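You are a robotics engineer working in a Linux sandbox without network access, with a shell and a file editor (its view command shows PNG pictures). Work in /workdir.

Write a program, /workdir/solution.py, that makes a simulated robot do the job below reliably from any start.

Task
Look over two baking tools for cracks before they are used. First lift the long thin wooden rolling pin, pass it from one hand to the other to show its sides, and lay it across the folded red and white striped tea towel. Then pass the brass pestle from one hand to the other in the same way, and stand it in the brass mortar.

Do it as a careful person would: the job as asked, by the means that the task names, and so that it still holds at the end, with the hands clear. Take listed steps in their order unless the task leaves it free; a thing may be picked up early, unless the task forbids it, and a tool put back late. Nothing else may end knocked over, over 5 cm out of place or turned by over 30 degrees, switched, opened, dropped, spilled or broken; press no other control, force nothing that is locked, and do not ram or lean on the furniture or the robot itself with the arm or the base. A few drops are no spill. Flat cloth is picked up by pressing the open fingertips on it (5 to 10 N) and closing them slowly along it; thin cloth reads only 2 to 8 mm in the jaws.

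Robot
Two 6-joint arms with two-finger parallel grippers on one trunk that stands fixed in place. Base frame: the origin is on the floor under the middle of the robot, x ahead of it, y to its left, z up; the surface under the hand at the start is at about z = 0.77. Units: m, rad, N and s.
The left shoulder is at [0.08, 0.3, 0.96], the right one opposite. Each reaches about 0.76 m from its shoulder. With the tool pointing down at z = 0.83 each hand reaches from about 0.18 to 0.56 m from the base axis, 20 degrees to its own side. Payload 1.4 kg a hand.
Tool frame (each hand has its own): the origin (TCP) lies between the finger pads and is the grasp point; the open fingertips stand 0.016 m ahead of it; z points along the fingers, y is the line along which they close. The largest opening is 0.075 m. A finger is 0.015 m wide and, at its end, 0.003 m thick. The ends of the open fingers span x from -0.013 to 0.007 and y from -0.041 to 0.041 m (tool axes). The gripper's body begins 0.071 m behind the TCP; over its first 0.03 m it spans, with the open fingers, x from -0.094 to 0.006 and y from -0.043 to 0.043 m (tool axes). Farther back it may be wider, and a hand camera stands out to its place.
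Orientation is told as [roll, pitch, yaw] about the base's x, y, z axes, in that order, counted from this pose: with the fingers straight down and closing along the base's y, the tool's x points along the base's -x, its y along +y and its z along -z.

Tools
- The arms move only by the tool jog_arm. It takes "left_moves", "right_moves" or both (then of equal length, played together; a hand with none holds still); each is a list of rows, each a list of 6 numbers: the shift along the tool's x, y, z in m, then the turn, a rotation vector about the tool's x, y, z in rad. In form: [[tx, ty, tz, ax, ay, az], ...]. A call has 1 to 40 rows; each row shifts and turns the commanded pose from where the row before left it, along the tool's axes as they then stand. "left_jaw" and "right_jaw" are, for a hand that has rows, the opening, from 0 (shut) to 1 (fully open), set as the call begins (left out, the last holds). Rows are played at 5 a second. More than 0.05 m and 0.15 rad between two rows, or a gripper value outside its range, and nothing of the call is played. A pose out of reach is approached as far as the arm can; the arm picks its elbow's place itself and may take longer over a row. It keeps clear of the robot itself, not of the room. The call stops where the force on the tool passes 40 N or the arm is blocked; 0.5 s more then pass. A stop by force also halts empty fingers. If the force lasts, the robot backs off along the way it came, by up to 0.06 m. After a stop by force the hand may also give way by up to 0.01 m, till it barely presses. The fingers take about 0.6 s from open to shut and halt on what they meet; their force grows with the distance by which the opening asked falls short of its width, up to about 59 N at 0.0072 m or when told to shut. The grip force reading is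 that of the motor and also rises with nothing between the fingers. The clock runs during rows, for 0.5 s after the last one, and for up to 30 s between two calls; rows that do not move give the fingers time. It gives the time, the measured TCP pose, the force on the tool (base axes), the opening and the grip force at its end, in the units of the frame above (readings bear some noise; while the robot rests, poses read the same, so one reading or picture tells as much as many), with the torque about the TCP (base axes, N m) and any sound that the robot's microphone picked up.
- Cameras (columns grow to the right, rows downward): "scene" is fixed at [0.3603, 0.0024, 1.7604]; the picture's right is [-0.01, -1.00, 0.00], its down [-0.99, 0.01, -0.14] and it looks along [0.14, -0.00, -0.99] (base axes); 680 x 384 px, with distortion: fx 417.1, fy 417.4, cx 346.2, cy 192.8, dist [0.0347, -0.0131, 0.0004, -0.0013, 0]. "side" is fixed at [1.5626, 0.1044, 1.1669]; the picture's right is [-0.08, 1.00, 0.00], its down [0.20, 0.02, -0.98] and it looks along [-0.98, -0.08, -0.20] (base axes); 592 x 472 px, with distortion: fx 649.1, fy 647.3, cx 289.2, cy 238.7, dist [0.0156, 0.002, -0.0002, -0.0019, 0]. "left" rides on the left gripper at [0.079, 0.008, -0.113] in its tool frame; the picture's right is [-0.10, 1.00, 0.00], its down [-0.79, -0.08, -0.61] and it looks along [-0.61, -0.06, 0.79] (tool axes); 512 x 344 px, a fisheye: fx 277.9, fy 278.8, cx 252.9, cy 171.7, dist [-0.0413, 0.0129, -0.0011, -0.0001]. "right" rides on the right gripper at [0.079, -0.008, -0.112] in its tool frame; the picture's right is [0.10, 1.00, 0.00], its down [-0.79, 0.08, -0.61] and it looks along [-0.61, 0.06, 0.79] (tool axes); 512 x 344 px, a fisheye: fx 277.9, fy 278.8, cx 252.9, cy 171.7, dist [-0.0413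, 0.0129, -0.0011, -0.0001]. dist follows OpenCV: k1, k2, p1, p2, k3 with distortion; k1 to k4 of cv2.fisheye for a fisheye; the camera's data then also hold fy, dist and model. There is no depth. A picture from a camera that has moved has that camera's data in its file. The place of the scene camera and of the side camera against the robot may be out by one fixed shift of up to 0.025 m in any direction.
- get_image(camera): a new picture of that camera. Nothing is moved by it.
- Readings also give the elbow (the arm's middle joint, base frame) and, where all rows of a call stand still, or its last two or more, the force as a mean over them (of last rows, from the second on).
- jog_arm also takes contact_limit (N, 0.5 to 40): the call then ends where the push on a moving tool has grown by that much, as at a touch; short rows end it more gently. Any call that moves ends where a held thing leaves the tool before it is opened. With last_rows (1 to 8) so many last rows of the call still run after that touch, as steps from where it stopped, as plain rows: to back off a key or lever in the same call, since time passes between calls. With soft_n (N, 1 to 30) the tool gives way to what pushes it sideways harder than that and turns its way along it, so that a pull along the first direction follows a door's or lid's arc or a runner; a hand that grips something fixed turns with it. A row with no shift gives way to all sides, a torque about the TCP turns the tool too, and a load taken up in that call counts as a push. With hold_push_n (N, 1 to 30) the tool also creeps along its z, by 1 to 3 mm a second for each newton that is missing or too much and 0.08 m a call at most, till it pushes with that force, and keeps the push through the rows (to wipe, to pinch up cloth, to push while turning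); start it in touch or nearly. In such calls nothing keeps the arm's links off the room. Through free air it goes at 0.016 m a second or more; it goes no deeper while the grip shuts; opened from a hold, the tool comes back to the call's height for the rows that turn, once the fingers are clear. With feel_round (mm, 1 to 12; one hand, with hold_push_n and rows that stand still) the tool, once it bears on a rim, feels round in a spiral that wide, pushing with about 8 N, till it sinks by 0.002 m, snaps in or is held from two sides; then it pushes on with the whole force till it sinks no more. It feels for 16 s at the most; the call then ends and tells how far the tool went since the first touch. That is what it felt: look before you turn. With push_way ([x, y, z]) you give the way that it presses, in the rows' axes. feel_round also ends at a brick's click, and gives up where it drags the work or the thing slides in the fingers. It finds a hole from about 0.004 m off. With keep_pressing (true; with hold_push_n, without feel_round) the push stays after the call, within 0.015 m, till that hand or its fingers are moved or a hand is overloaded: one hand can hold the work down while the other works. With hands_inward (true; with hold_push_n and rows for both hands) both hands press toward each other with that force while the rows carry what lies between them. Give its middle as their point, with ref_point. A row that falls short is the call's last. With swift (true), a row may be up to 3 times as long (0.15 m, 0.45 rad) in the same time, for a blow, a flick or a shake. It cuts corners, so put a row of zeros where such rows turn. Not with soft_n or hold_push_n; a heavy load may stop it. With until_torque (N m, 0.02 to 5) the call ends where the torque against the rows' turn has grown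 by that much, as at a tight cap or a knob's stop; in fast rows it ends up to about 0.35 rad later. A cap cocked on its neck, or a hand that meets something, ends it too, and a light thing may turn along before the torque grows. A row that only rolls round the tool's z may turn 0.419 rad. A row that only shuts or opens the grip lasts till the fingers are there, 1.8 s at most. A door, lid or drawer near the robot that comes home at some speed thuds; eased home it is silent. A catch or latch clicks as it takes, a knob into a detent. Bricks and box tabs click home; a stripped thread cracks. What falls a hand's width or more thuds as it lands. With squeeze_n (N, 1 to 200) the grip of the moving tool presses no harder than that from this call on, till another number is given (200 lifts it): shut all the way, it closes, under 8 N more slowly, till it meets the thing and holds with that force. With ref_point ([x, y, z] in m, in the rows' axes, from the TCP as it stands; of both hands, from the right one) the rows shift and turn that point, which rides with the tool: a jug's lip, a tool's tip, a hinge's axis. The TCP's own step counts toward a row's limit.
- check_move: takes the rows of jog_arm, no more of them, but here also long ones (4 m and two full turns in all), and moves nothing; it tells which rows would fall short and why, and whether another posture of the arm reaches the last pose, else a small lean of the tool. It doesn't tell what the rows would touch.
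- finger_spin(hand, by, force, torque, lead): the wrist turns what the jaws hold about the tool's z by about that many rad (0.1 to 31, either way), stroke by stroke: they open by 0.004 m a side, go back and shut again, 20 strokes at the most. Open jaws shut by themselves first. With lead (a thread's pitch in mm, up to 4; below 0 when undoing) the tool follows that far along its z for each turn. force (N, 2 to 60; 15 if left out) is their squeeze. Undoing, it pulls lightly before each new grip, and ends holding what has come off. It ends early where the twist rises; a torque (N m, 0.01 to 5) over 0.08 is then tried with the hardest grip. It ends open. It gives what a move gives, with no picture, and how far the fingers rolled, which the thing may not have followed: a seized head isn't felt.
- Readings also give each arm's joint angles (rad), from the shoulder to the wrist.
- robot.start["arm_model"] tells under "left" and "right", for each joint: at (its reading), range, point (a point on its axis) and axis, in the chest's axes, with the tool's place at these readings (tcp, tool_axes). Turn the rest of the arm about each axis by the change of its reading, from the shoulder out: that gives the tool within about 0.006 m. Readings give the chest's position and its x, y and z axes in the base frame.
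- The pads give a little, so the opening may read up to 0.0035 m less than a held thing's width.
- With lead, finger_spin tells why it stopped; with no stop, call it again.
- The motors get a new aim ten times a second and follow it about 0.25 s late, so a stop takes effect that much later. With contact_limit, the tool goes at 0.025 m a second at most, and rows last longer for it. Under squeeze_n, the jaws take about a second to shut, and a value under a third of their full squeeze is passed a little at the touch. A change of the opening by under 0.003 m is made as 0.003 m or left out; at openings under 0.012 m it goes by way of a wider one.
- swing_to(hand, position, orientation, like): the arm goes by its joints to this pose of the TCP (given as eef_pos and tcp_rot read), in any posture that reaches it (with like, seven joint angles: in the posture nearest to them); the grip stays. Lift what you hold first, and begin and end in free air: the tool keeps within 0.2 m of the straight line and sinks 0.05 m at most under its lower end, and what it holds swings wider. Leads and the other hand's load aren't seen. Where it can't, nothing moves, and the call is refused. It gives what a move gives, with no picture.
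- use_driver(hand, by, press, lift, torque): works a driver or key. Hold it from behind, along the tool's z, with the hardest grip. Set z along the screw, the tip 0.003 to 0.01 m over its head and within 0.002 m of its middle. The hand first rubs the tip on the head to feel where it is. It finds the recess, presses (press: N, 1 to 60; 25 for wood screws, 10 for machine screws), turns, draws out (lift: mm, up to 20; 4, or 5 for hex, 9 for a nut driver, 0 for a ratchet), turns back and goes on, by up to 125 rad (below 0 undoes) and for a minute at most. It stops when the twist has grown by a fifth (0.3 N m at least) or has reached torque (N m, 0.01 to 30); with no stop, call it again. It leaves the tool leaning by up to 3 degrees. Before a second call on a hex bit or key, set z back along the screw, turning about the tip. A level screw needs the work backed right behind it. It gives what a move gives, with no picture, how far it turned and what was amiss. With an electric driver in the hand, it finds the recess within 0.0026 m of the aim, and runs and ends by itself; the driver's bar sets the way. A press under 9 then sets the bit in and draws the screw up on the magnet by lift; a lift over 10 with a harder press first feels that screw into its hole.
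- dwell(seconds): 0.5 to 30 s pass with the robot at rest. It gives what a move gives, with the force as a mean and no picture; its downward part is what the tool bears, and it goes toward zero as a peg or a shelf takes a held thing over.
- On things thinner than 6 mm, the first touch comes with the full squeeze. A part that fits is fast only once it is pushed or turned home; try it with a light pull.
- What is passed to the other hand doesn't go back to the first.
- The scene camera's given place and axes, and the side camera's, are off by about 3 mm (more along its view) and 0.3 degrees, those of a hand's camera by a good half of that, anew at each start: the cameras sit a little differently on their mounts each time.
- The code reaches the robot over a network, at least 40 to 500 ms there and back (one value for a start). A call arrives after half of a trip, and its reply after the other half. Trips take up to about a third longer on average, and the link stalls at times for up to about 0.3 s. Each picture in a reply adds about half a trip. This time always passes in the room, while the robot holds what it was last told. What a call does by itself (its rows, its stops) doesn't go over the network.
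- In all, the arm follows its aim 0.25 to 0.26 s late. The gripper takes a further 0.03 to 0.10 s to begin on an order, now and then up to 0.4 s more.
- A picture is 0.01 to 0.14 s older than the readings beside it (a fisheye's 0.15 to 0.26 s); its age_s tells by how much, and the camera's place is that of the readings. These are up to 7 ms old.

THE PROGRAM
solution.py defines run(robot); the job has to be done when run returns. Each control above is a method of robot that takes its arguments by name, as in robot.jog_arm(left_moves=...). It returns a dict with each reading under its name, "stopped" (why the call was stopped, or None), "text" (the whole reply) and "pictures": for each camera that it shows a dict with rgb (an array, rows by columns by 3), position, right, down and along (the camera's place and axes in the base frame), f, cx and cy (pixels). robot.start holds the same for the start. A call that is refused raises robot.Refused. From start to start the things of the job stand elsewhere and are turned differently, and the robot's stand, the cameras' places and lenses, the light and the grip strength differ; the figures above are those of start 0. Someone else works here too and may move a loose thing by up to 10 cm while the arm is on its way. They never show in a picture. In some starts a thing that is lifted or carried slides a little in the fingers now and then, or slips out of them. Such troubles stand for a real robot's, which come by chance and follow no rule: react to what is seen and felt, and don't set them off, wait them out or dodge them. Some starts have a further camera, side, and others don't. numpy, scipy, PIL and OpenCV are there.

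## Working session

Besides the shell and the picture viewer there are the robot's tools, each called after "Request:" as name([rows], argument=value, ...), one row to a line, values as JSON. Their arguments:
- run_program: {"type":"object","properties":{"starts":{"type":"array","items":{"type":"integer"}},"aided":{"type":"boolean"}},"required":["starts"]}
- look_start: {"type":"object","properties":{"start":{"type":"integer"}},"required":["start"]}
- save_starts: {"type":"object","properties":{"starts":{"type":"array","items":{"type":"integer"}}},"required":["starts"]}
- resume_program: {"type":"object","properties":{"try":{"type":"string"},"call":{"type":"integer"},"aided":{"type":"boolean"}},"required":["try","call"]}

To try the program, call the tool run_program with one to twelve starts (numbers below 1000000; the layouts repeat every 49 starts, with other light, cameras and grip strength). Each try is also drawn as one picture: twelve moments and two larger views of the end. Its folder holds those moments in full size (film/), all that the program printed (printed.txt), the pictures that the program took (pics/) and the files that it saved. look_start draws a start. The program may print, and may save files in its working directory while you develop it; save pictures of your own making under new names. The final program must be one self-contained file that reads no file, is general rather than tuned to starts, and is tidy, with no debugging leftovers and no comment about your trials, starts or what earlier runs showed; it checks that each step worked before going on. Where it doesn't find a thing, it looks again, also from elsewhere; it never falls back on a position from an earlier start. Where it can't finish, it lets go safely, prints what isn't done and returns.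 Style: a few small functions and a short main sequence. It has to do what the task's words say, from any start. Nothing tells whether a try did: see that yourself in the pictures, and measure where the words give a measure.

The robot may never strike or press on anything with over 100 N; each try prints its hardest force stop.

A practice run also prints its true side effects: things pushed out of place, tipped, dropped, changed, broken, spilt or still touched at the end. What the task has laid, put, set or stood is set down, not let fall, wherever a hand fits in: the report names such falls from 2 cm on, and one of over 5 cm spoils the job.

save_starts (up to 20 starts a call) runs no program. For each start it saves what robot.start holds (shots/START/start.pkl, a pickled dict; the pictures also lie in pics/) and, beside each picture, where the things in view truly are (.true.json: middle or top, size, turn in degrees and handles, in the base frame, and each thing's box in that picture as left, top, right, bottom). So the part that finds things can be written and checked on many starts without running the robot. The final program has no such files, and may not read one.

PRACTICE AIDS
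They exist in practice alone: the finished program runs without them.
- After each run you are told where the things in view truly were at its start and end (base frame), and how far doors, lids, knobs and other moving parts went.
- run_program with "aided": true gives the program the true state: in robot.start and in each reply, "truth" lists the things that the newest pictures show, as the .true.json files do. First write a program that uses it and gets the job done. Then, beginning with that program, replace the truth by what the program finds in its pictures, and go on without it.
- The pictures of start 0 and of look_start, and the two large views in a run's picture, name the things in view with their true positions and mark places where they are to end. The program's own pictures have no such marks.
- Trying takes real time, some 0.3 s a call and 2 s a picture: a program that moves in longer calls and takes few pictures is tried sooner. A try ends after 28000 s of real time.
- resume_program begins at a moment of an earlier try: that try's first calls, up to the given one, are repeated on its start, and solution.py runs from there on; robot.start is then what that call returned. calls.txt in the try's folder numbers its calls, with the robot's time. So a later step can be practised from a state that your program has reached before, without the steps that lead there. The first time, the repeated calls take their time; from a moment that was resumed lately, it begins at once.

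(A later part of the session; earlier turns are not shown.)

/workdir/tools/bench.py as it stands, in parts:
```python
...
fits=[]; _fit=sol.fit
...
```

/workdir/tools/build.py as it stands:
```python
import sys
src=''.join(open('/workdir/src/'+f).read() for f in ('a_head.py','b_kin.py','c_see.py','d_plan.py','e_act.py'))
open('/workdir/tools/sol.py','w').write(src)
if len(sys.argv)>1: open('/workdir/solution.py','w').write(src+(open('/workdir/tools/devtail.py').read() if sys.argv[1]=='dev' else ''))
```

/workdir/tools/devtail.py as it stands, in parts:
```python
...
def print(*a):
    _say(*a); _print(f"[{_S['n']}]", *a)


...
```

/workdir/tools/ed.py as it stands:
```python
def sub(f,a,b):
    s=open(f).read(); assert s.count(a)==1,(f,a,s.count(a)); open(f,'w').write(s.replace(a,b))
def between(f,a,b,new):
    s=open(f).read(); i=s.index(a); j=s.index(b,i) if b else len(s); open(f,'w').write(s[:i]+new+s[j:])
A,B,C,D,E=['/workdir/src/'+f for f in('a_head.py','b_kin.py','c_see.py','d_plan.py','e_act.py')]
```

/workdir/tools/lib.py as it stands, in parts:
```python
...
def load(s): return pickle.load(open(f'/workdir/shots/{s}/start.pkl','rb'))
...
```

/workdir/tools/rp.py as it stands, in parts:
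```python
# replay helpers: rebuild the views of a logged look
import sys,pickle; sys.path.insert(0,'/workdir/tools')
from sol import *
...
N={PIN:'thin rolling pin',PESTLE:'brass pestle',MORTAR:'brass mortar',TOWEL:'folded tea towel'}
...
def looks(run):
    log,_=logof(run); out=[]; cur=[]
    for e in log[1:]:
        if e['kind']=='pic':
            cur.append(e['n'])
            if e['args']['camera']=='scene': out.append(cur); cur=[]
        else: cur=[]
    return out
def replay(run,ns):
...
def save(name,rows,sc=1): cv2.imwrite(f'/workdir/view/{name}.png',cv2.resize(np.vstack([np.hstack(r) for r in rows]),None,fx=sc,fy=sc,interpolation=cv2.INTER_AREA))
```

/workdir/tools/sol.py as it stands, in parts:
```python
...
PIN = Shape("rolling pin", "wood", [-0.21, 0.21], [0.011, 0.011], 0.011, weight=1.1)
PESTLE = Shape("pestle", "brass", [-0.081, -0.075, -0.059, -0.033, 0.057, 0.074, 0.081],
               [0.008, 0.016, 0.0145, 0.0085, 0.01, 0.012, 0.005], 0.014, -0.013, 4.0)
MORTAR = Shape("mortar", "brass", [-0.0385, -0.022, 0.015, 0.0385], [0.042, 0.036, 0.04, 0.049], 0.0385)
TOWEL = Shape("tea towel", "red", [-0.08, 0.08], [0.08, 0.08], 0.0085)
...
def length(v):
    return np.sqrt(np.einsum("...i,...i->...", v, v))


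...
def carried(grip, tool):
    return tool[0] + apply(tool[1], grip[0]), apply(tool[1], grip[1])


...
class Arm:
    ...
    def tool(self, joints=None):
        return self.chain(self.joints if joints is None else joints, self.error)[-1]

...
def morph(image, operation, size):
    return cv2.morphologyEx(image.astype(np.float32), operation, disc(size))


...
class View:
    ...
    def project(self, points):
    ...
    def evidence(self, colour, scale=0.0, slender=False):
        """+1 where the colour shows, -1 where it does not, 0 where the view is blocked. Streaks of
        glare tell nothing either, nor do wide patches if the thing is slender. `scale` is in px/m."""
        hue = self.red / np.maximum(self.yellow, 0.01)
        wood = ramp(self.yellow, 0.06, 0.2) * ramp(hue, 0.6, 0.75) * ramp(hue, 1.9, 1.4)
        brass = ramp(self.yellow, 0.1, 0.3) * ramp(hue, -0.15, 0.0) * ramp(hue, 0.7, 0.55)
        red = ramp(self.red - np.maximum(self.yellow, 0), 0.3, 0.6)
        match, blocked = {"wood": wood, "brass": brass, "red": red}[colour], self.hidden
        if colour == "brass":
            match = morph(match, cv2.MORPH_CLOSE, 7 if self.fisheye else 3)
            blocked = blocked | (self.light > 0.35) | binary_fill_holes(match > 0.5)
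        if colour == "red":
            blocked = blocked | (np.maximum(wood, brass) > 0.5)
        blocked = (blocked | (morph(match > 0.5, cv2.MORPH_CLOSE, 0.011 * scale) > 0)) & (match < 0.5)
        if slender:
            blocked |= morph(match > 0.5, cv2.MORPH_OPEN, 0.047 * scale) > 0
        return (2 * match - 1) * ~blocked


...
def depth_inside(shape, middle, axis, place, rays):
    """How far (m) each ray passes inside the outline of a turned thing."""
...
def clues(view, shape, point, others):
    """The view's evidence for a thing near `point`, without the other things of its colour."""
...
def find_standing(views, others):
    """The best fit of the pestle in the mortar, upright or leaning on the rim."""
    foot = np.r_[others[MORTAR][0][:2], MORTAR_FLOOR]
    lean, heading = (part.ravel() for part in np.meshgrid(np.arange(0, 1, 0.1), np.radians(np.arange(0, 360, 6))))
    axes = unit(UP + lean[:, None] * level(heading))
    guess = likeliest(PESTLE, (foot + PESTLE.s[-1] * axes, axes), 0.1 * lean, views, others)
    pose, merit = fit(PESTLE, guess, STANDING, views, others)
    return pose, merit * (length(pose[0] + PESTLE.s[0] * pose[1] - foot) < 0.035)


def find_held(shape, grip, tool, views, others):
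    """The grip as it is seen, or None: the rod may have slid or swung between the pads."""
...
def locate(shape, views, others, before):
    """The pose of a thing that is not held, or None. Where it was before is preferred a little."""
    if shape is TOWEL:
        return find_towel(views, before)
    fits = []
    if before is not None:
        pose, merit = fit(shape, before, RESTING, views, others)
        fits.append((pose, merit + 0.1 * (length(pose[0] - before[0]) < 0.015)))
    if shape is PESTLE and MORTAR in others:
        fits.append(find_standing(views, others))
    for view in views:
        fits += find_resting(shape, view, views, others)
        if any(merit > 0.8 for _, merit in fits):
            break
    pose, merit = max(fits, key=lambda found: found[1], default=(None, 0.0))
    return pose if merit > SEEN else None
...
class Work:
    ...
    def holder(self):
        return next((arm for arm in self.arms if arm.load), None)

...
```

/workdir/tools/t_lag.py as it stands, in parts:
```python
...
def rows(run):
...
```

View /workdir/view/o1.png

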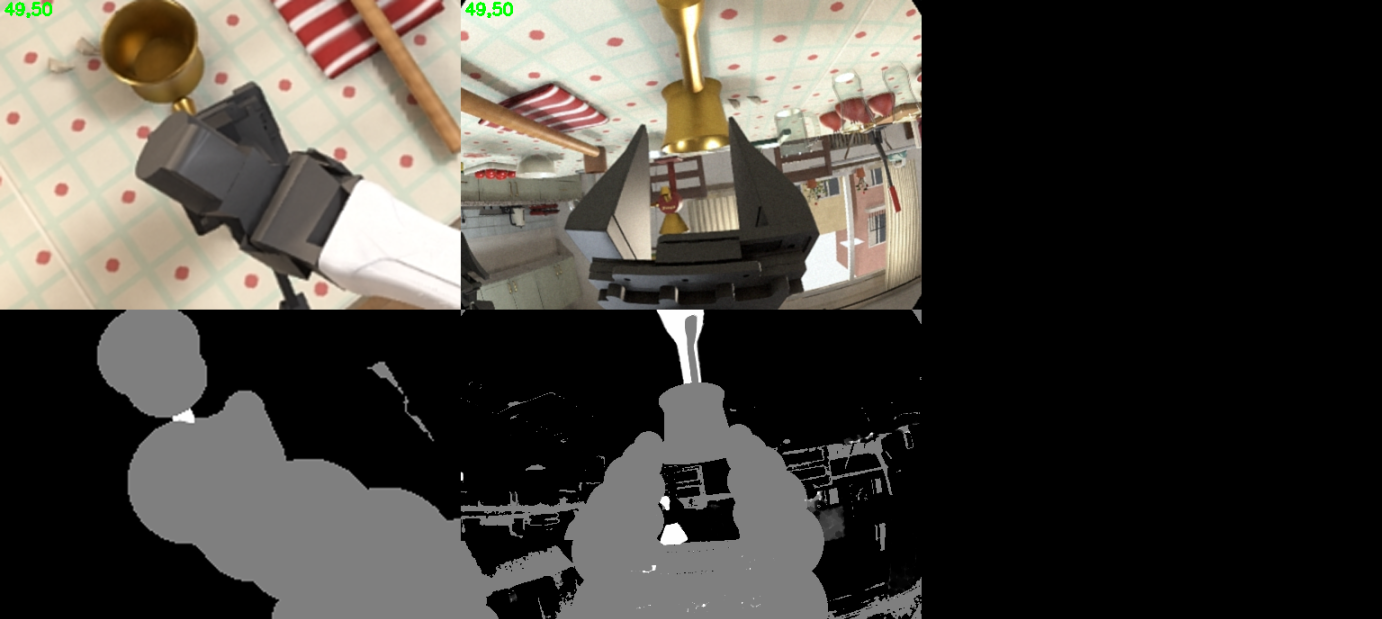

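View /workdir/view/o2.png

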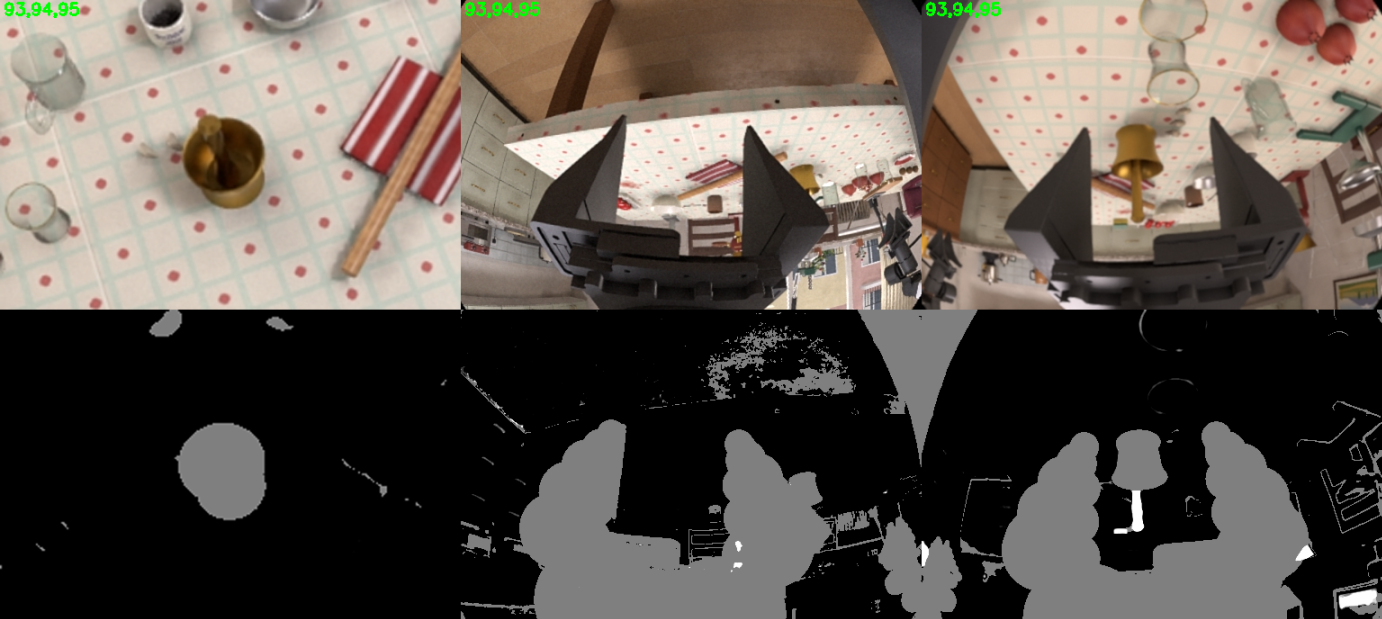

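View /workdir/view/o3.png

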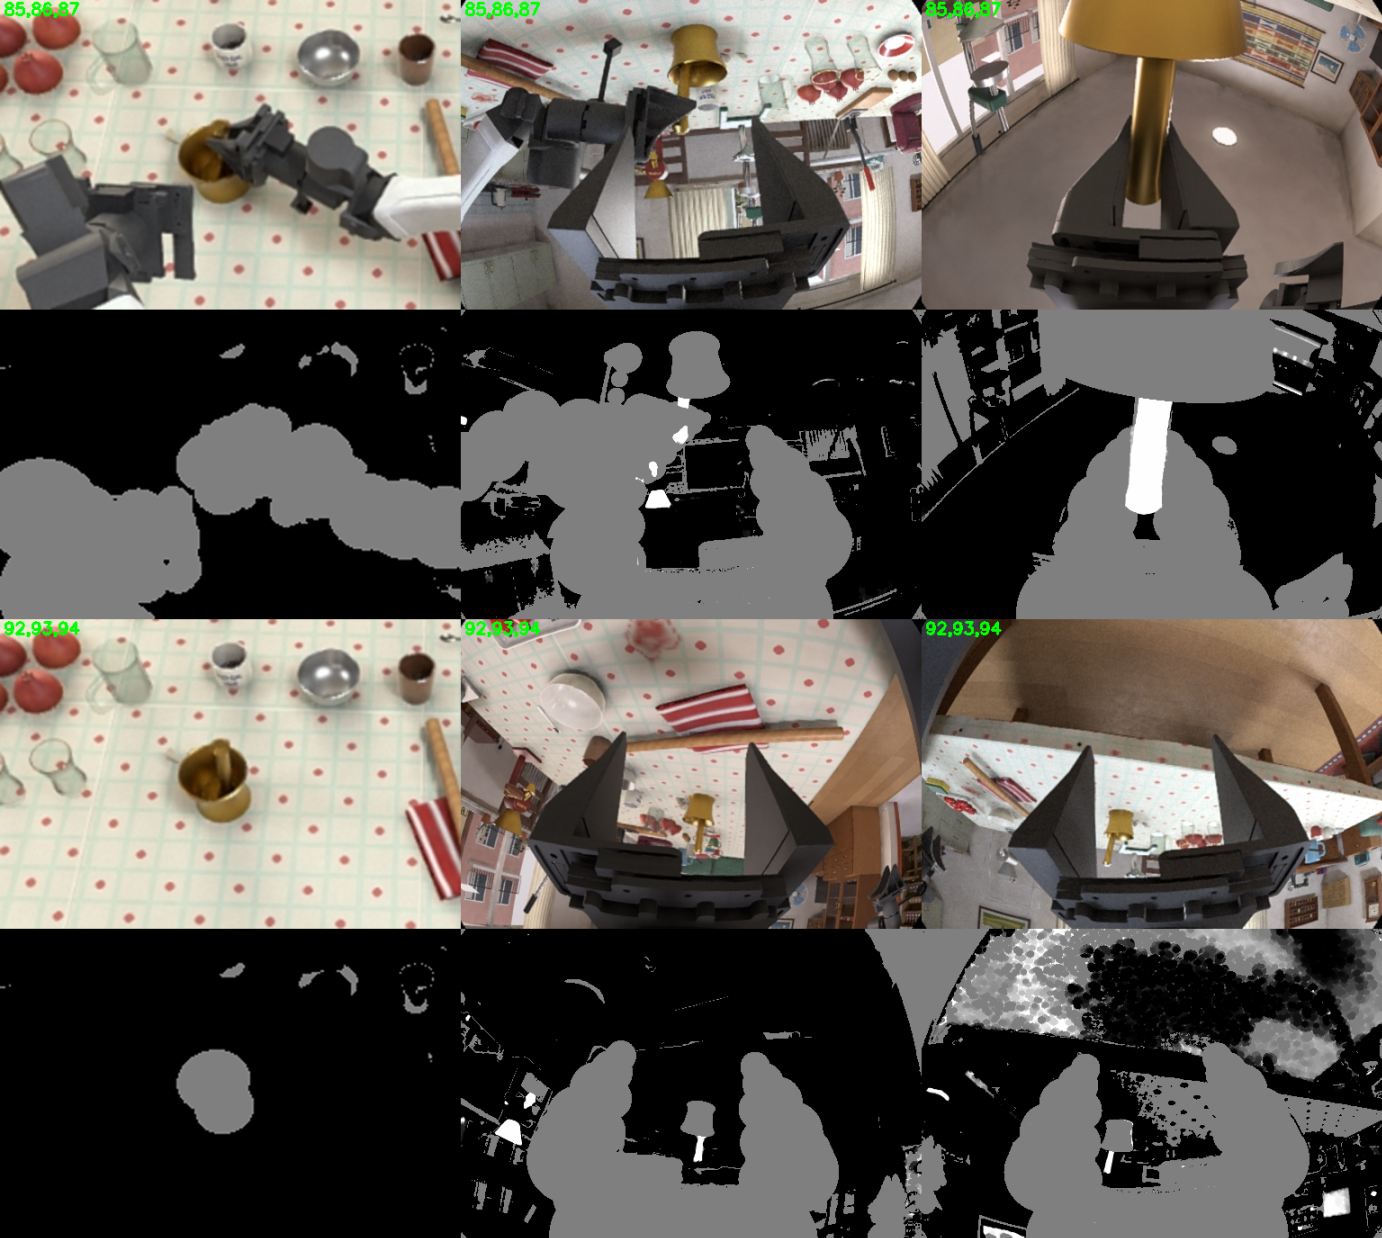

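```bash
cd /workdir && export OMP_NUM_THREADS=1 && PYTHONPATH=tools python - <<'E'
from ed import *
sub(C,'''        return (2 * match - 1) * ~blocked
''','''        fringe = (morph(match > 0.5, cv2.MORPH_DILATE, 0.012 * scale) > 0) & (match < 0.5)
        return ((2 * match - 1) * ~blocked * (1 - 0.6 * fringe)).astype(np.float32)
''')
sub(C,'''        fits.append((pose, merit + 0.1 * (length(pose[0] - before[0]) < 0.015)))''','''        fits.append((pose, merit + 0.2 * (length(pose[0] - before[0]) < 0.015)))''')
sub(C,'''    return pose, merit * (length(pose[0] + PESTLE.s[0] * pose[1] - foot) < 0.035)''','''    return pose, 1.5 * merit * (length(pose[0] + PESTLE.s[0] * pose[1] - foot) < 0.035)''')
E
python tools/build.py; (python tools/bench.py 013_start6 013_start101 013_start203 013_start254 013_start37 012_start15 012_start19 > /tmp/b1.txt 2>&1 &) ; python tools/bench.py 013_start305 013_start356 012_start25 012_start27 012_start34 012_start6 > /tmp/b2.txt 2>&1; sleep 20; cat /tmp/b1.txt /tmp/b2.txt | wc -l; cat /tmp/b1.txt /tmp/b2.txt | grep "BAD\|NONE\|rror"
```

```text
193
013_start6 87 v3a2 | held pes m0.29 e13 prior14 BAD | mor 2.17/-9.00 e2 | mormoved 2.17/-9.00 e2 1.6s
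013_start101 25 v3a3 | held rol m1.27 e17 prior3 BAD 1.7s
013_start101 104 v3a2 | mor 2.40/-9.00 e0 | rol 1.37/-9.00 e1 | pes -9.00/0.39 e15 BAD 4.6s
013_start203 92 v3a2 | held pes m-0.62 e99 prior10 BAD | mor 1.88/-9.00 e1 | mormoved 1.88/-9.00 e1 1.2s
013_start37 53 v2a2 | pes 0.21/0.11 e3 | pesmoved 0.22/0.11 NONE 4.9s
013_start37 101 v2a2 | pes 0.20/0.00 e2 | pesmoved -9.00/0.00 NONE 6.6s
012_start15 87 v2a2 | pes 0.38/0.37 e11 | pesmoved -9.00/0.38 e13 BAD 4.6s
012_start15 124 v3a3 | held pes m0.19 e99 prior11 BAD | mor 2.59/-9.00 e2 | mormoved 2.59/-9.00 e2 1.1s
013_start305 85 v2a2 | pes 0.77/0.66 e5 | pesmoved -9.00/0.66 e52 BAD 5.8s
012_start25 49 v2a2 | pes 0.51/-0.00 e3 | pesmoved -9.00/-0.00 NONE 4.1s
012_start25 90 v3a3 | mor 2.02/-9.00 e0 | rol 1.86/-9.00 e1 | pes -9.00/0.22 e13 BAD 4.5s
012_start27 88 v3a2 | held pes m-0.81 e99 prior8 BAD | mor 1.65/-9.00 e1 | mormoved 1.65/-9.00 e1 1.4s
012_start34 111 v3a2 | held pes m0.39 e15 prior2 BAD | mor 2.15/-9.00 e1 | mormoved 2.15/-9.00 e1 1.1s
012_start6 78 v3a2 | held pes m1.13 e14 prior22 BAD | mor 2.44/-9.00 e2 | mormoved 2.44/-9.00 e2 1.2s
012_start6 98 v3a2 | held pes m1.41 e13 prior17 BAD | mor 2.51/-9.00 e2 0.9s
012_start6 122 v3a3 | mor 3.22/-9.00 e3 | rol 1.57/-9.00 e6 | pes -9.00/0.83 e14 BAD 3.0s
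```

```bash
cd /workdir && cat /tmp/b1.txt /tmp/b2.txt | cut -c5- | sed 's/ [0-9.]*s$//; s/-9.00/-/g; s/_start/ /' | cut -c1-130
```

```text
start6 6 v3a2 | mor 2.42/- e0 | rol 1.06/- e2 | pes 1.19/-0.51 e5
start6 9 v2a2 | rol 0.42/0.24 e2 | rolmoved 0.43/0.24 e2
start6 19 v3a3 | held rol m0.68 e3 prior3
start6 24 v3a3 | held rol m1.00 e6 prior7
start6 35 v3a3 | held rol m1.23 e6 prior12
start6 44 v3a3 | held rol m1.34 e8 prior7
start6 51 v3a3 | mor 3.19/- e1 | rol 1.50/- e7 | pes 1.21/-0.77 e5
start6 54 v2a2 | pes 0.40/-0.04 e6 | pesmoved 0.41/-0.04 e11
start6 62 v3a3 | held pes m0.49 e6 prior5 | mor 3.48/- e2 | mormoved 3.48/- e2
start6 67 v3a3 | held pes m1.50 e5 prior9 | mor 3.42/- e1 | mormoved 3.42/- e1
start6 78 v3a2 | held pes m1.09 e10 prior18 | mor 2.50/- e2 | mormoved 2.50/- e2
start6 87 v3a2 | held pes m0.29 e13 prior14 BAD | mor 2.17/- e2 | mormoved 2.17/- e2
start6 94 v3a2 | mor 2.41/- e2 | rol 1.45/- e7 | pes 0.37/-0.50 e8
start101 7 v3a2 | mor 2.45/- e0 | rol 1.11/- e1 | pes 1.40/-0.91 e1
start101 10 v2a2 | rol 0.69/- e1 | rolmoved 0.69/0.43 e2
start101 20 v3a3 | held rol m0.89 e5 prior2
start101 25 v3a3 | held rol m1.27 e17 prior3 BAD
start101 38 v3a3 | held rol m1.69 e2 prior17
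start101 43 v3a3 | held rol m1.46 e2 prior3
start101 50 v3a3 | held rol m1.45 e2 prior2
start101 57 v3a3 | mor 3.36/- e0 | rol 1.36/- e1 | pes 1.47/-1.41 e1
start101 60 v2a2 | pes 0.78/-0.11 e2 | pesmoved 0.78/-0.11 e2
start101 68 v3a3 | held pes m0.99 e2 prior4 | mor 3.56/- e1 | mormoved 3.56/- e1
start101 73 v3a3 | held pes m1.45 e2 prior6 | mor 3.36/- e0 | mormoved 3.36/- e1
start101 84 v3a2 | held pes m1.27 e8 prior8 | mor 2.37/- e1 | mormoved 2.37/- e1
start101 89 v3a2 | held pes m1.18 e4 prior10 | mor 2.05/- e1 | mormoved 2.05/- e1
start101 97 v3a2 | held pes m0.31 e11 prior6 | mor 1.93/- e1 | mormoved 1.94/- e0
start101 104 v3a2 | mor 2.40/- e0 | rol 1.37/- e1 | pes -/0.39 e15 BAD
start203 7 v3a3 | mor 3.20/- e1 | rol 2.29/- e1 | pes 2.49/-1.20 e3
start203 10 v2a2 | rol 0.60/- e1 | rolmoved 0.60/- e3
start203 20 v3a3 | held rol m1.13 e3 prior4
start203 25 v3a3 | held rol m1.59 e2 prior2
start203 36 v3a3 | held rol m1.61 e2 prior24
start203 41 v3a3 | held rol m1.98 e2 prior3
start203 48 v3a3 | held rol m1.36 e3 prior2
start203 55 v3a3 | mor 3.21/- e1 | rol 1.57/- e1 | pes 2.52/-1.08 e3
start203 58 v2a2 | pes 0.78/0.06 e4 | pesmoved 0.71/0.54 e4
start203 65 v3a3 | held pes m1.38 e1 prior7 | mor 2.84/- e1 | mormoved 2.84/- e1
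start203 70 v3a3 | held pes m1.40 e2 prior4 | mor 2.78/- e1 | mormoved 2.78/- e1
start203 83 v3a2 | held pes m1.10 e8 prior17 | mor 2.29/- e2 | mormoved 2.29/- e2
start203 92 v3a2 | held pes m-0.62 e99 prior10 BAD | mor 1.88/- e1 | mormoved 1.88/- e1
start203 99 v3a3 | mor 3.15/- e1 | rol 1.54/- e1 | pes 0.32/-0.67 e3
start254 7 v3a2 | mor 2.49/- e0 | rol 1.16/- e4 | pes 1.18/-0.45 e6
start254 10 v2a2 | rol 0.89/- e4 | rolmoved 0.89/0.50 e4
start254 17 v3a3 | held rol m0.86 e5 prior5
start254 22 v3a3 | held rol m0.60 e4 prior6
start254 34 v3a3 | held rol m1.09 e4 prior10
start254 40 v3a3 | held rol m1.03 e3 prior4
start254 47 v3a3 | mor 3.25/- e1 | rol 1.41/- e4 | pes 1.21/-0.40 e5
start254 50 v2a2 | pes 0.37/0.33 e12 | pesmoved 0.37/0.33 e12
start254 58 v3a3 | held pes m0.64 e4 prior12 | mor 3.61/- e1 | mormoved 3.61/- e1
start254 63 v3a3 | held pes m1.18 e4 prior6 | mor 2.93/- e1 | mormoved 2.93/- e1
start254 76 v3a2 | held pes m1.24 e5 prior12 | mor 2.51/- e1 | mormoved 2.51/- e1
start254 85 v3a2 | held pes m0.54 e2 prior3 | mor 1.66/- e3 | mormoved 1.66/- e3
start254 92 v3a3 | mor 3.27/- e2 | rol 1.39/- e4 | pes 0.77/-0.94 e11
start37 7 v3a2 | mor 2.37/- e0 | rol 1.11/- e3 | pes 1.14/-0.85 e2
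start37 10 v2a2 | rol 0.73/- e2 | rolmoved 0.73/0.00 e2
start37 20 v3a3 | held rol m0.88 e7 prior3
start37 25 v3a3 | held rol m0.96 e3 prior3
start37 37 v3a3 | held rol m1.38 e6 prior3
start37 43 v3a3 | held rol m1.45 e4 prior5
start37 50 v3a2 | mor 2.13/- e0 | rol 1.53/- e1 | pes 1.30/-0.78 e2
start37 53 v2a2 | pes 0.21/0.11 e3 | pesmoved 0.22/0.11 NONE
start37 101 v2a2 | pes 0.20/0.00 e2 | pesmoved -/0.00 NONE
start15 7 v3a3 | mor 3.41/- e0 | rol 1.24/- e2 | pes 1.26/-0.74 e5
start15 10 v2a2 | rol 0.81/- e2 | rolmoved 0.81/0.48 e2
start15 20 v3a3 | held rol m0.85 e2 prior2
start15 24 v3a3 | held rol m0.85 e2 prior4
start15 35 v3a3 | mor 3.43/- e1 | rol 1.01/- e2 | pes 1.56/-0.63 e4
start15 38 v2a2 | rol 0.60/- e2 | rolmoved 0.60/-0.42 e2
start15 45 v3a3 | held rol m0.74 e2 prior5
start15 50 v3a3 | held rol m1.55 e3 prior5
start15 63 v3a3 | held rol m1.80 e1 prior22
start15 68 v3a3 | held rol m1.70 e2 prior2
start15 77 v3a3 | held rol m1.79 e2 prior2
start15 84 v3a3 | mor 3.41/- e1 | rol 1.84/- e1 | pes 1.50/-0.50 e4
start15 87 v2a2 | pes 0.38/0.37 e11 | pesmoved -/0.38 e13 BAD
start15 96 v3a3 | held pes m0.57 e4 prior6 | mor 3.59/- e2 | mormoved 3.59/- e2
start15 114 v3a3 | mor 3.47/- e1 | rol 1.87/- e0 | pes 1.36/-0.82 e5
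start15 117 v2a2 | pes 0.68/-0.03 e8 | pesmoved 0.68/0.00 e9
start15 124 v3a3 | held pes m0.19 e99 prior11 BAD | mor 2.59/- e2 | mormoved 2.59/- e2
start15 129 v3a3 | held pes m1.09 e4 prior21 | mor 3.26/- e1 | mormoved 3.26/- e1
start15 140 v3a2 | held pes m1.27 e8 prior15 | mor 2.65/- e1 | mormoved 2.65/- e1
start15 150 v3a2 | held pes m0.36 e7 prior7 | mor 1.94/- e2 | mormoved 1.94/- e2
start15 157 v3a3 | mor 3.43/- e2 | rol 1.84/- e0 | pes 0.73/- e8
start19 7 v3a3 | mor 2.31/- e0 | rol 1.64/- e1 | pes 1.18/-1.00 e1
start19 10 v2a2 | rol 0.72/- e1 | rolmoved 0.72/0.49 e1
start19 17 v3a3 | held rol m0.68 e1 prior3
start19 22 v3a3 | held rol m0.74 e1 prior9
start19 34 v3a3 | held rol m1.09 e2 prior5
start19 40 v3a3 | held rol m1.16 e1 prior2
start19 47 v3a3 | mor 2.11/- e0 | rol 1.60/- e3 | pes 1.17/-0.96 e1
start19 50 v2a2 | pes 0.84/0.00 e2 | pesmoved 0.83/0.00 e2
start19 58 v3a3 | held pes m0.94 e2 prior4 | mor 3.45/- e2 | mormoved 3.45/- e1
start19 63 v3a3 | held pes m1.24 e1 prior6 | mor 2.82/- e1 | mormoved 2.82/- e1
start19 75 v3a2 | held pes m1.13 e2 prior6 | mor 2.22/- e1 | mormoved 2.22/- e1
start19 82 v3a2 | held pes m0.38 e5 prior2 | mor 2.03/- e0 | mormoved 2.03/- e1
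start19 89 v3a3 | mor 2.28/- e0 | rol 1.56/- e3 | pes 0.38/-2.60 e7
start305 7 v3a2 | mor 2.33/- e0 | rol 1.27/- e3 | pes 1.36/-0.73 e2
start305 10 v2a2 | rol 0.84/- e2 | rolmoved 0.84/0.61 e2
start305 17 v3a3 | held rol m0.71 e5 prior3
start305 22 v3a3 | held rol m0.43 e11 prior12
start305 30 v3a3 | held rol m0.45 e8 prior7
start305 41 v3a2 | mor 2.32/- e0 | rol 0.92/- e4 | pes 1.36/-0.85 e3
start305 44 v2a2 | rol 0.64/- e3 | rolmoved 0.65/-2.68 e3
start305 51 v3a3 | held rol m0.84 e4 prior7
start305 56 v3a3 | held rol m0.73 e2 prior3
start305 67 v3a3 | held rol m1.18 e3 prior4
start305 75 v3a3 | held rol m1.35 e2 prior5
start305 82 v3a2 | mor 2.38/- e0 | rol 1.63/- e2 | pes 1.35/-0.82 e3
start305 85 v2a2 | pes 0.77/0.66 e5 | pesmoved -/0.66 e52 BAD
start305 88 v2a2 | pes 0.79/0.31 e3 | pesmoved 0.79/0.56 e2
start305 105 v2a1 | pes 0.99/0.63 e2 | pesmoved 0.98/0.63 e2
start305 115 v3a2 | held pes m0.73 e10 prior79 | mor 2.40/- e0 | mormoved 2.40/- e0
start305 122 v3a2 | mor 2.32/- e1 | rol 1.61/- e2 | pes 1.34/-0.73 e3
start305 125 v2a2 | pes 0.95/-0.72 e3 | pesmoved 0.95/-0.72 e3
start305 135 v3a3 | held pes m1.19 e2 prior2 | mor 3.44/- e1 | mormoved 3.44/- e1
start305 140 v3a3 | held pes m0.91 e2 prior3 | mor 3.54/- e1 | mormoved 3.54/- e1
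start305 151 v3a2 | held pes m1.18 e7 prior8 | mor 2.38/- e1 | mormoved 2.37/- e1
start305 160 v3a2 | held pes m0.42 e10 prior6 | mor 2.21/- e1 | mormoved 2.21/- e1
start305 167 v3a2 | mor 2.33/- e1 | rol 1.62/- e2 | pes 0.42/-0.99 e10
start356 7 v3a3 | mor 3.17/- e1 | rol 1.49/- e2 | pes 1.77/-0.78 e4
start356 10 v2a2 | rol 0.82/- e2 | rolmoved 0.82/0.58 e2
start356 20 v3a3 | held rol m0.88 e3 prior3
start356 25 v3a3 | held rol m1.36 e2 prior5
start356 36 v3a3 | held rol m1.53 e3 prior2
start356 45 v3a3 | held rol m1.31 e2 prior4
start356 52 v3a3 | mor 3.07/- e1 | rol 1.34/- e2 | pes 1.81/-0.81 e4
start356 55 v2a2 | pes 0.67/0.00 e5 | pesmoved 0.66/0.49 e5
start356 65 v3a3 | held pes m0.87 e3 prior6 | mor 2.78/- e2 | mormoved 2.78/- e2
start356 70 v3a3 | held pes m1.46 e4 prior5 | mor 2.69/- e1 | mormoved 2.69/- e1
start356 82 v3a2 | held pes m1.30 e4 prior4 | mor 2.14/- e2 | mormoved 2.14/- e2
start356 88 v3a2 | held pes m0.47 e4 prior4 | mor 1.72/- e4 | mormoved 1.72/- e4
start356 95 v3a3 | mor 3.04/- e1 | rol 1.26/- e2 | pes 0.22/-0.91 e10
start25 7 v3a3 | mor 2.06/- e0 | rol 1.66/- e2 | pes 1.00/0.00 e2
start25 10 v2a2 | rol 0.92/- e2 | rolmoved 0.92/0.01 e2
start25 17 v3a3 | held rol m1.22 e4 prior2
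start25 22 v3a3 | held rol m0.56 e4 prior12
start25 33 v3a3 | held rol m1.31 e1 prior10
start25 39 v3a3 | held rol m1.45 e0 prior2
start25 46 v3a2 | mor 1.88/- e0 | rol 1.58/- e1 | pes 0.95/0.00 e2
start25 49 v2a2 | pes 0.51/-0.00 e3 | pesmoved -/-0.00 NONE
start25 57 v3a3 | held pes m0.80 e2 prior5 | mor 3.30/- e1 | mormoved 3.30/- e1
start25 62 v3a3 | held pes m1.20 e2 prior29 | mor 3.84/- e1 | mormoved 3.84/- e1
start25 75 v3a2 | held pes m1.30 e5 prior5 | mor 2.54/- e1 | mormoved 2.54/- e1
start25 83 v3a2 | held pes m0.48 e10 prior5 | mor 2.16/- e1 | mormoved 2.17/- e1
start25 90 v3a3 | mor 2.02/- e0 | rol 1.86/- e1 | pes -/0.22 e13 BAD
start27 7 v3a2 | mor 2.35/- e0 | rol 1.08/- e1 | pes 1.06/-0.04 e1
start27 10 v2a2 | rol 0.79/- e1 | rolmoved 0.79/0.72 e1
start27 20 v3a3 | held rol m0.99 e3 prior2
start27 26 v3a3 | held rol m1.59 e2 prior6
start27 37 v3a3 | held rol m1.67 e1 prior4
start27 45 v3a3 | held rol m2.05 e0 prior1
start27 52 v3a2 | mor 2.17/- e0 | rol 1.49/- e1 | pes 1.06/-0.07 e1
start27 55 v2a2 | pes 0.53/0.00 e2 | pesmoved 0.53/0.00 e2
start27 63 v3a3 | held pes m0.99 e2 prior2 | mor 3.50/- e1 | mormoved 3.50/- e1
start27 68 v3a3 | held pes m1.34 e2 prior3 | mor 3.37/- e1 | mormoved 3.37/- e0
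start27 79 v3a2 | held pes m1.25 e8 prior9 | mor 2.35/- e0 | mormoved 2.35/- e0
start27 88 v3a2 | held pes m-0.81 e99 prior8 BAD | mor 1.65/- e1 | mormoved 1.65/- e1
start27 95 v3a3 | mor 2.46/- e1 | rol 1.74/- e1 | pes 0.40/-0.83 e6
start34 7 v3a2 | mor 2.36/- e0 | rol 1.16/- e2 | pes 1.27/-0.65 e1
start34 10 v2a2 | rol 1.30/- e2 | rolmoved 1.30/0.48 e1
start34 18 v3a3 | held rol m0.55 e3 prior3
start34 34 v3a2 | mor 1.98/- e0 | rol 1.05/- e3 | pes 1.24/-0.61 e1
start34 37 v2a2 | rol 0.91/- e3 | rolmoved 0.91/-3.32 e3
start34 45 v3a3 | held rol m0.81 e5 prior5
start34 50 v3a3 | held rol m0.95 e2 prior5
start34 61 v3a3 | held rol m1.22 e3 prior6
start34 67 v3a3 | held rol m1.31 e2 prior4
start34 74 v3a2 | mor 1.98/- e0 | rol 1.73/- e4 | pes 1.31/-0.61 e1
start34 77 v2a2 | pes 1.15/-0.00 e2 | pesmoved 1.15/-0.00 e2
start34 87 v3a3 | held pes m1.67 e4 prior10 | mor 3.45/- e1 | mormoved 3.45/- e1
start34 92 v3a3 | held pes m1.52 e2 prior4 | mor 3.72/- e2 | mormoved 3.72/- e2
start34 103 v3a2 | held pes m1.16 e3 prior3 | mor 2.36/- e1 | mormoved 2.36/- e1
start34 111 v3a2 | held pes m0.39 e15 prior2 BAD | mor 2.15/- e1 | mormoved 2.15/- e1
start34 118 v3a2 | mor 2.38/- e0 | rol 1.73/- e4 | pes 0.41/-1.55 e7
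start6 6 v3a2 | mor 2.42/- e0 | rol 1.05/- e3 | pes 1.17/-0.51 e5
start6 9 v2a2 | rol 0.40/0.25 e2 | rolmoved 0.40/0.25 e2
start6 18 v3a3 | held rol m0.72 e2 prior2
start6 23 v3a3 | held rol m0.97 e1 prior4
start6 34 v3a3 | held rol m1.20 e7 prior3
start6 41 v3a3 | held rol m1.29 e9 prior8
start6 48 v3a3 | mor 3.15/- e2 | rol 1.61/- e6 | pes 1.23/-0.32 e5
start6 51 v2a2 | pes 0.64/-0.05 e6 | pesmoved 0.64/-0.05 e6
start6 62 v3a3 | held pes m0.56 e4 prior4 | mor 3.48/- e3 | mormoved 3.48/- e4
start6 67 v3a3 | held pes m1.46 e5 prior8 | mor 2.61/- e2 | mormoved 2.61/- e2
start6 78 v3a2 | held pes m1.13 e14 prior22 BAD | mor 2.44/- e2 | mormoved 2.44/- e2
start6 83 v3a2 | held pes m1.16 e10 prior14 | mor 2.53/- e3 | mormoved 2.52/1.20 e2
start6 93 v3a2 | held pes m0.68 e11 prior19 | mor 2.30/- e3
start6 98 v3a2 | held pes m1.41 e13 prior17 BAD | mor 2.51/- e2
start6 103 v3a2 | held pes m1.29 e11 prior12 | mor 2.55/- e3
start6 115 v3a2 | held pes m0.51 e12 prior12 | mor 1.73/- e2
start6 122 v3a3 | mor 3.22/- e3 | rol 1.57/- e6 | pes -/0.83 e14 BAD
```

```bash
cd /workdir && export OMP_NUM_THREADS=1 && cat > tools/ev.py <<'E'
# ev.py shape run:n1,n2,n3 ... : pictures with their evidence, the prior (red) and the fit (green)
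import sys; sys.path.insert(0,'/workdir/tools')
from rp import *
import sol
fits=[]; _fit=sol.fit
def fit(*a):
    r=_fit(*a); fits.append(r); return r
sol.fit=fit
sh={'pin':PIN,'pes':PESTLE,'mor':MORTAR,'tow':TOWEL}[sys.argv[1]]; rows=[]
for g in sys.argv[2:]:
    run,last=g.split(':'); ns=[l for l in looks(run) if l[-1]==int(last)][0]
    w,views,truth=replay(run,ns); h=w.holder(); P=w.table.poses; fits.clear()
    if h and h.load[0] is sh: prior=carried(h.load[1],h.tool()); find_held(*h.load,h.tool(),views,P); best=fits[-1]
    else:
        prior=P.pop(sh,None); locate(sh,[v for v in views if v.anchored],P,prior); best=max(fits,key=lambda f:f[1])
    print(g,[round(f[1],2) for f in fits],best[0][0]*1000,truth[N[sh]]['centre']); row=[]
    for v in views:
        t=best[0][0]; ev=clues(v,sh,t,P)
        a=v.rgb[...,::-1].copy(); b=cv2.cvtColor(((ev+1)*127).astype(np.uint8),cv2.COLOR_GRAY2BGR)
        for pose,col in ((prior,(0,0,255)),(best[0],(0,255,0))):
            if pose is None: continue
            m=(depth_inside(sh,*pose,v.place,v.sight.reshape(-1,3)@v.axes.T)>0).reshape(a.shape[:2]).astype(np.uint8)
            b[m>cv2.erode(m,np.ones((3,3)))]=col
        c=v.project(t); W,H=(384,258) if v.fisheye else (192,129)
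        x=int(np.clip(c[0]-W/2,0,a.shape[1]-W)); y=int(np.clip(c[1]-H/2,0,a.shape[0]-H))
        a,b=[cv2.resize(i[y:y+H,x:x+W],(384,258),interpolation=cv2.INTER_CUBIC) for i in (a,b)]
        cv2.putText(a,g[4:],(4,16),0,0.6,(0,255,0),2); row.append(np.vstack([a,b]))
    rows.append(row+[0*row[0]]*(3-len(row)))
save('out',rows,1 if len(rows)<3 else 0.85)
E
python tools/ev.py pes 013_start203:92 012_start27:88 012_start34:111
```

```text
013_start203:92 [np.float64(-0.62)] [571.7 212.2 889.2] [0.576, 0.22, 0.865]
012_start27:88 [np.float64(-0.81)] [ 667.4 -104.4  883.2] [0.671, -0.069, 0.865]
012_start34:111 [np.float64(0.39)] [ 625.9 -139.   863.8] [0.636, -0.113, 0.865]
```

View /workdir/view/out.png

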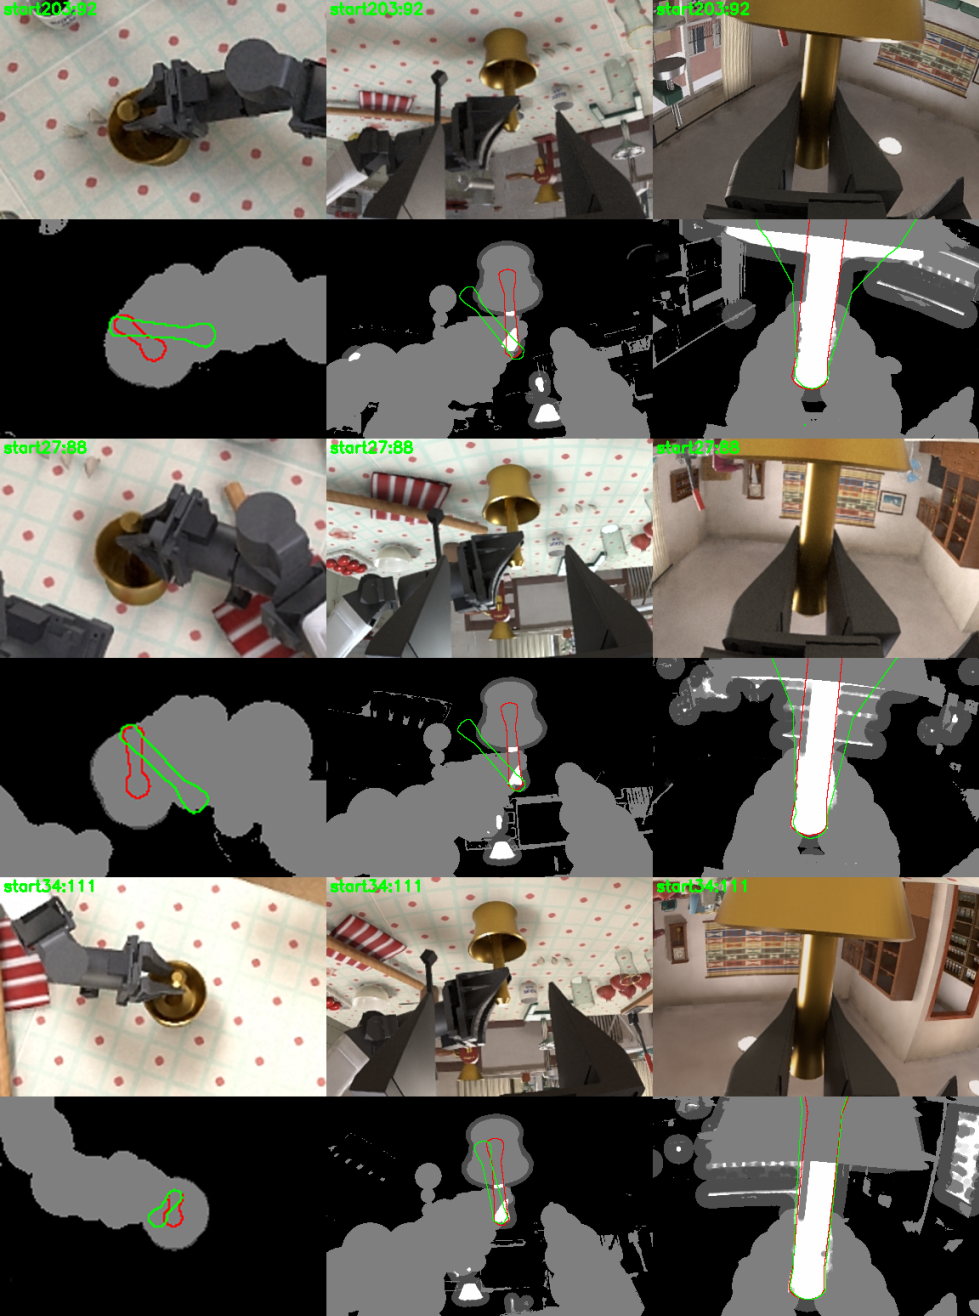

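```bash
cd /workdir && export OMP_NUM_THREADS=1 && python tools/ev.py pes 013_start305:85 013_start254:50 012_start15:87 && cp view/out.png view/o1.png && python tools/ev.py pin 013_start101:25 013_start305:22 && cp view/out.png view/o2.png
```

```text
013_start305:85 [np.float64(0.77), np.float64(0.44), np.float64(0.66), np.float64(0.59)] [657.   17.1 783.6] [0.665, 0.028, 0.784]
013_start254:50 [np.float64(0.37), np.float64(-0.46), np.float64(-0.74), np.float64(-0.6), np.float64(0.32), np.float64(0.37)] [689.5  28.1 782.7] [0.665, 0.028, 0.784]
012_start15:87 [np.float64(0.38), np.float64(-0.02), np.float64(0.37), np.float64(0.37)] [729.1  49.6 783.2] [0.701, 0.063, 0.784]
013_start101:25 [np.float64(1.27)] [ 460.7 -102.2  914.5] [0.46, -0.116, 0.898]
013_start305:22 [np.float64(0.43)] [438.7  40.6 947.5] [0.452, 0.041, 0.956]
```

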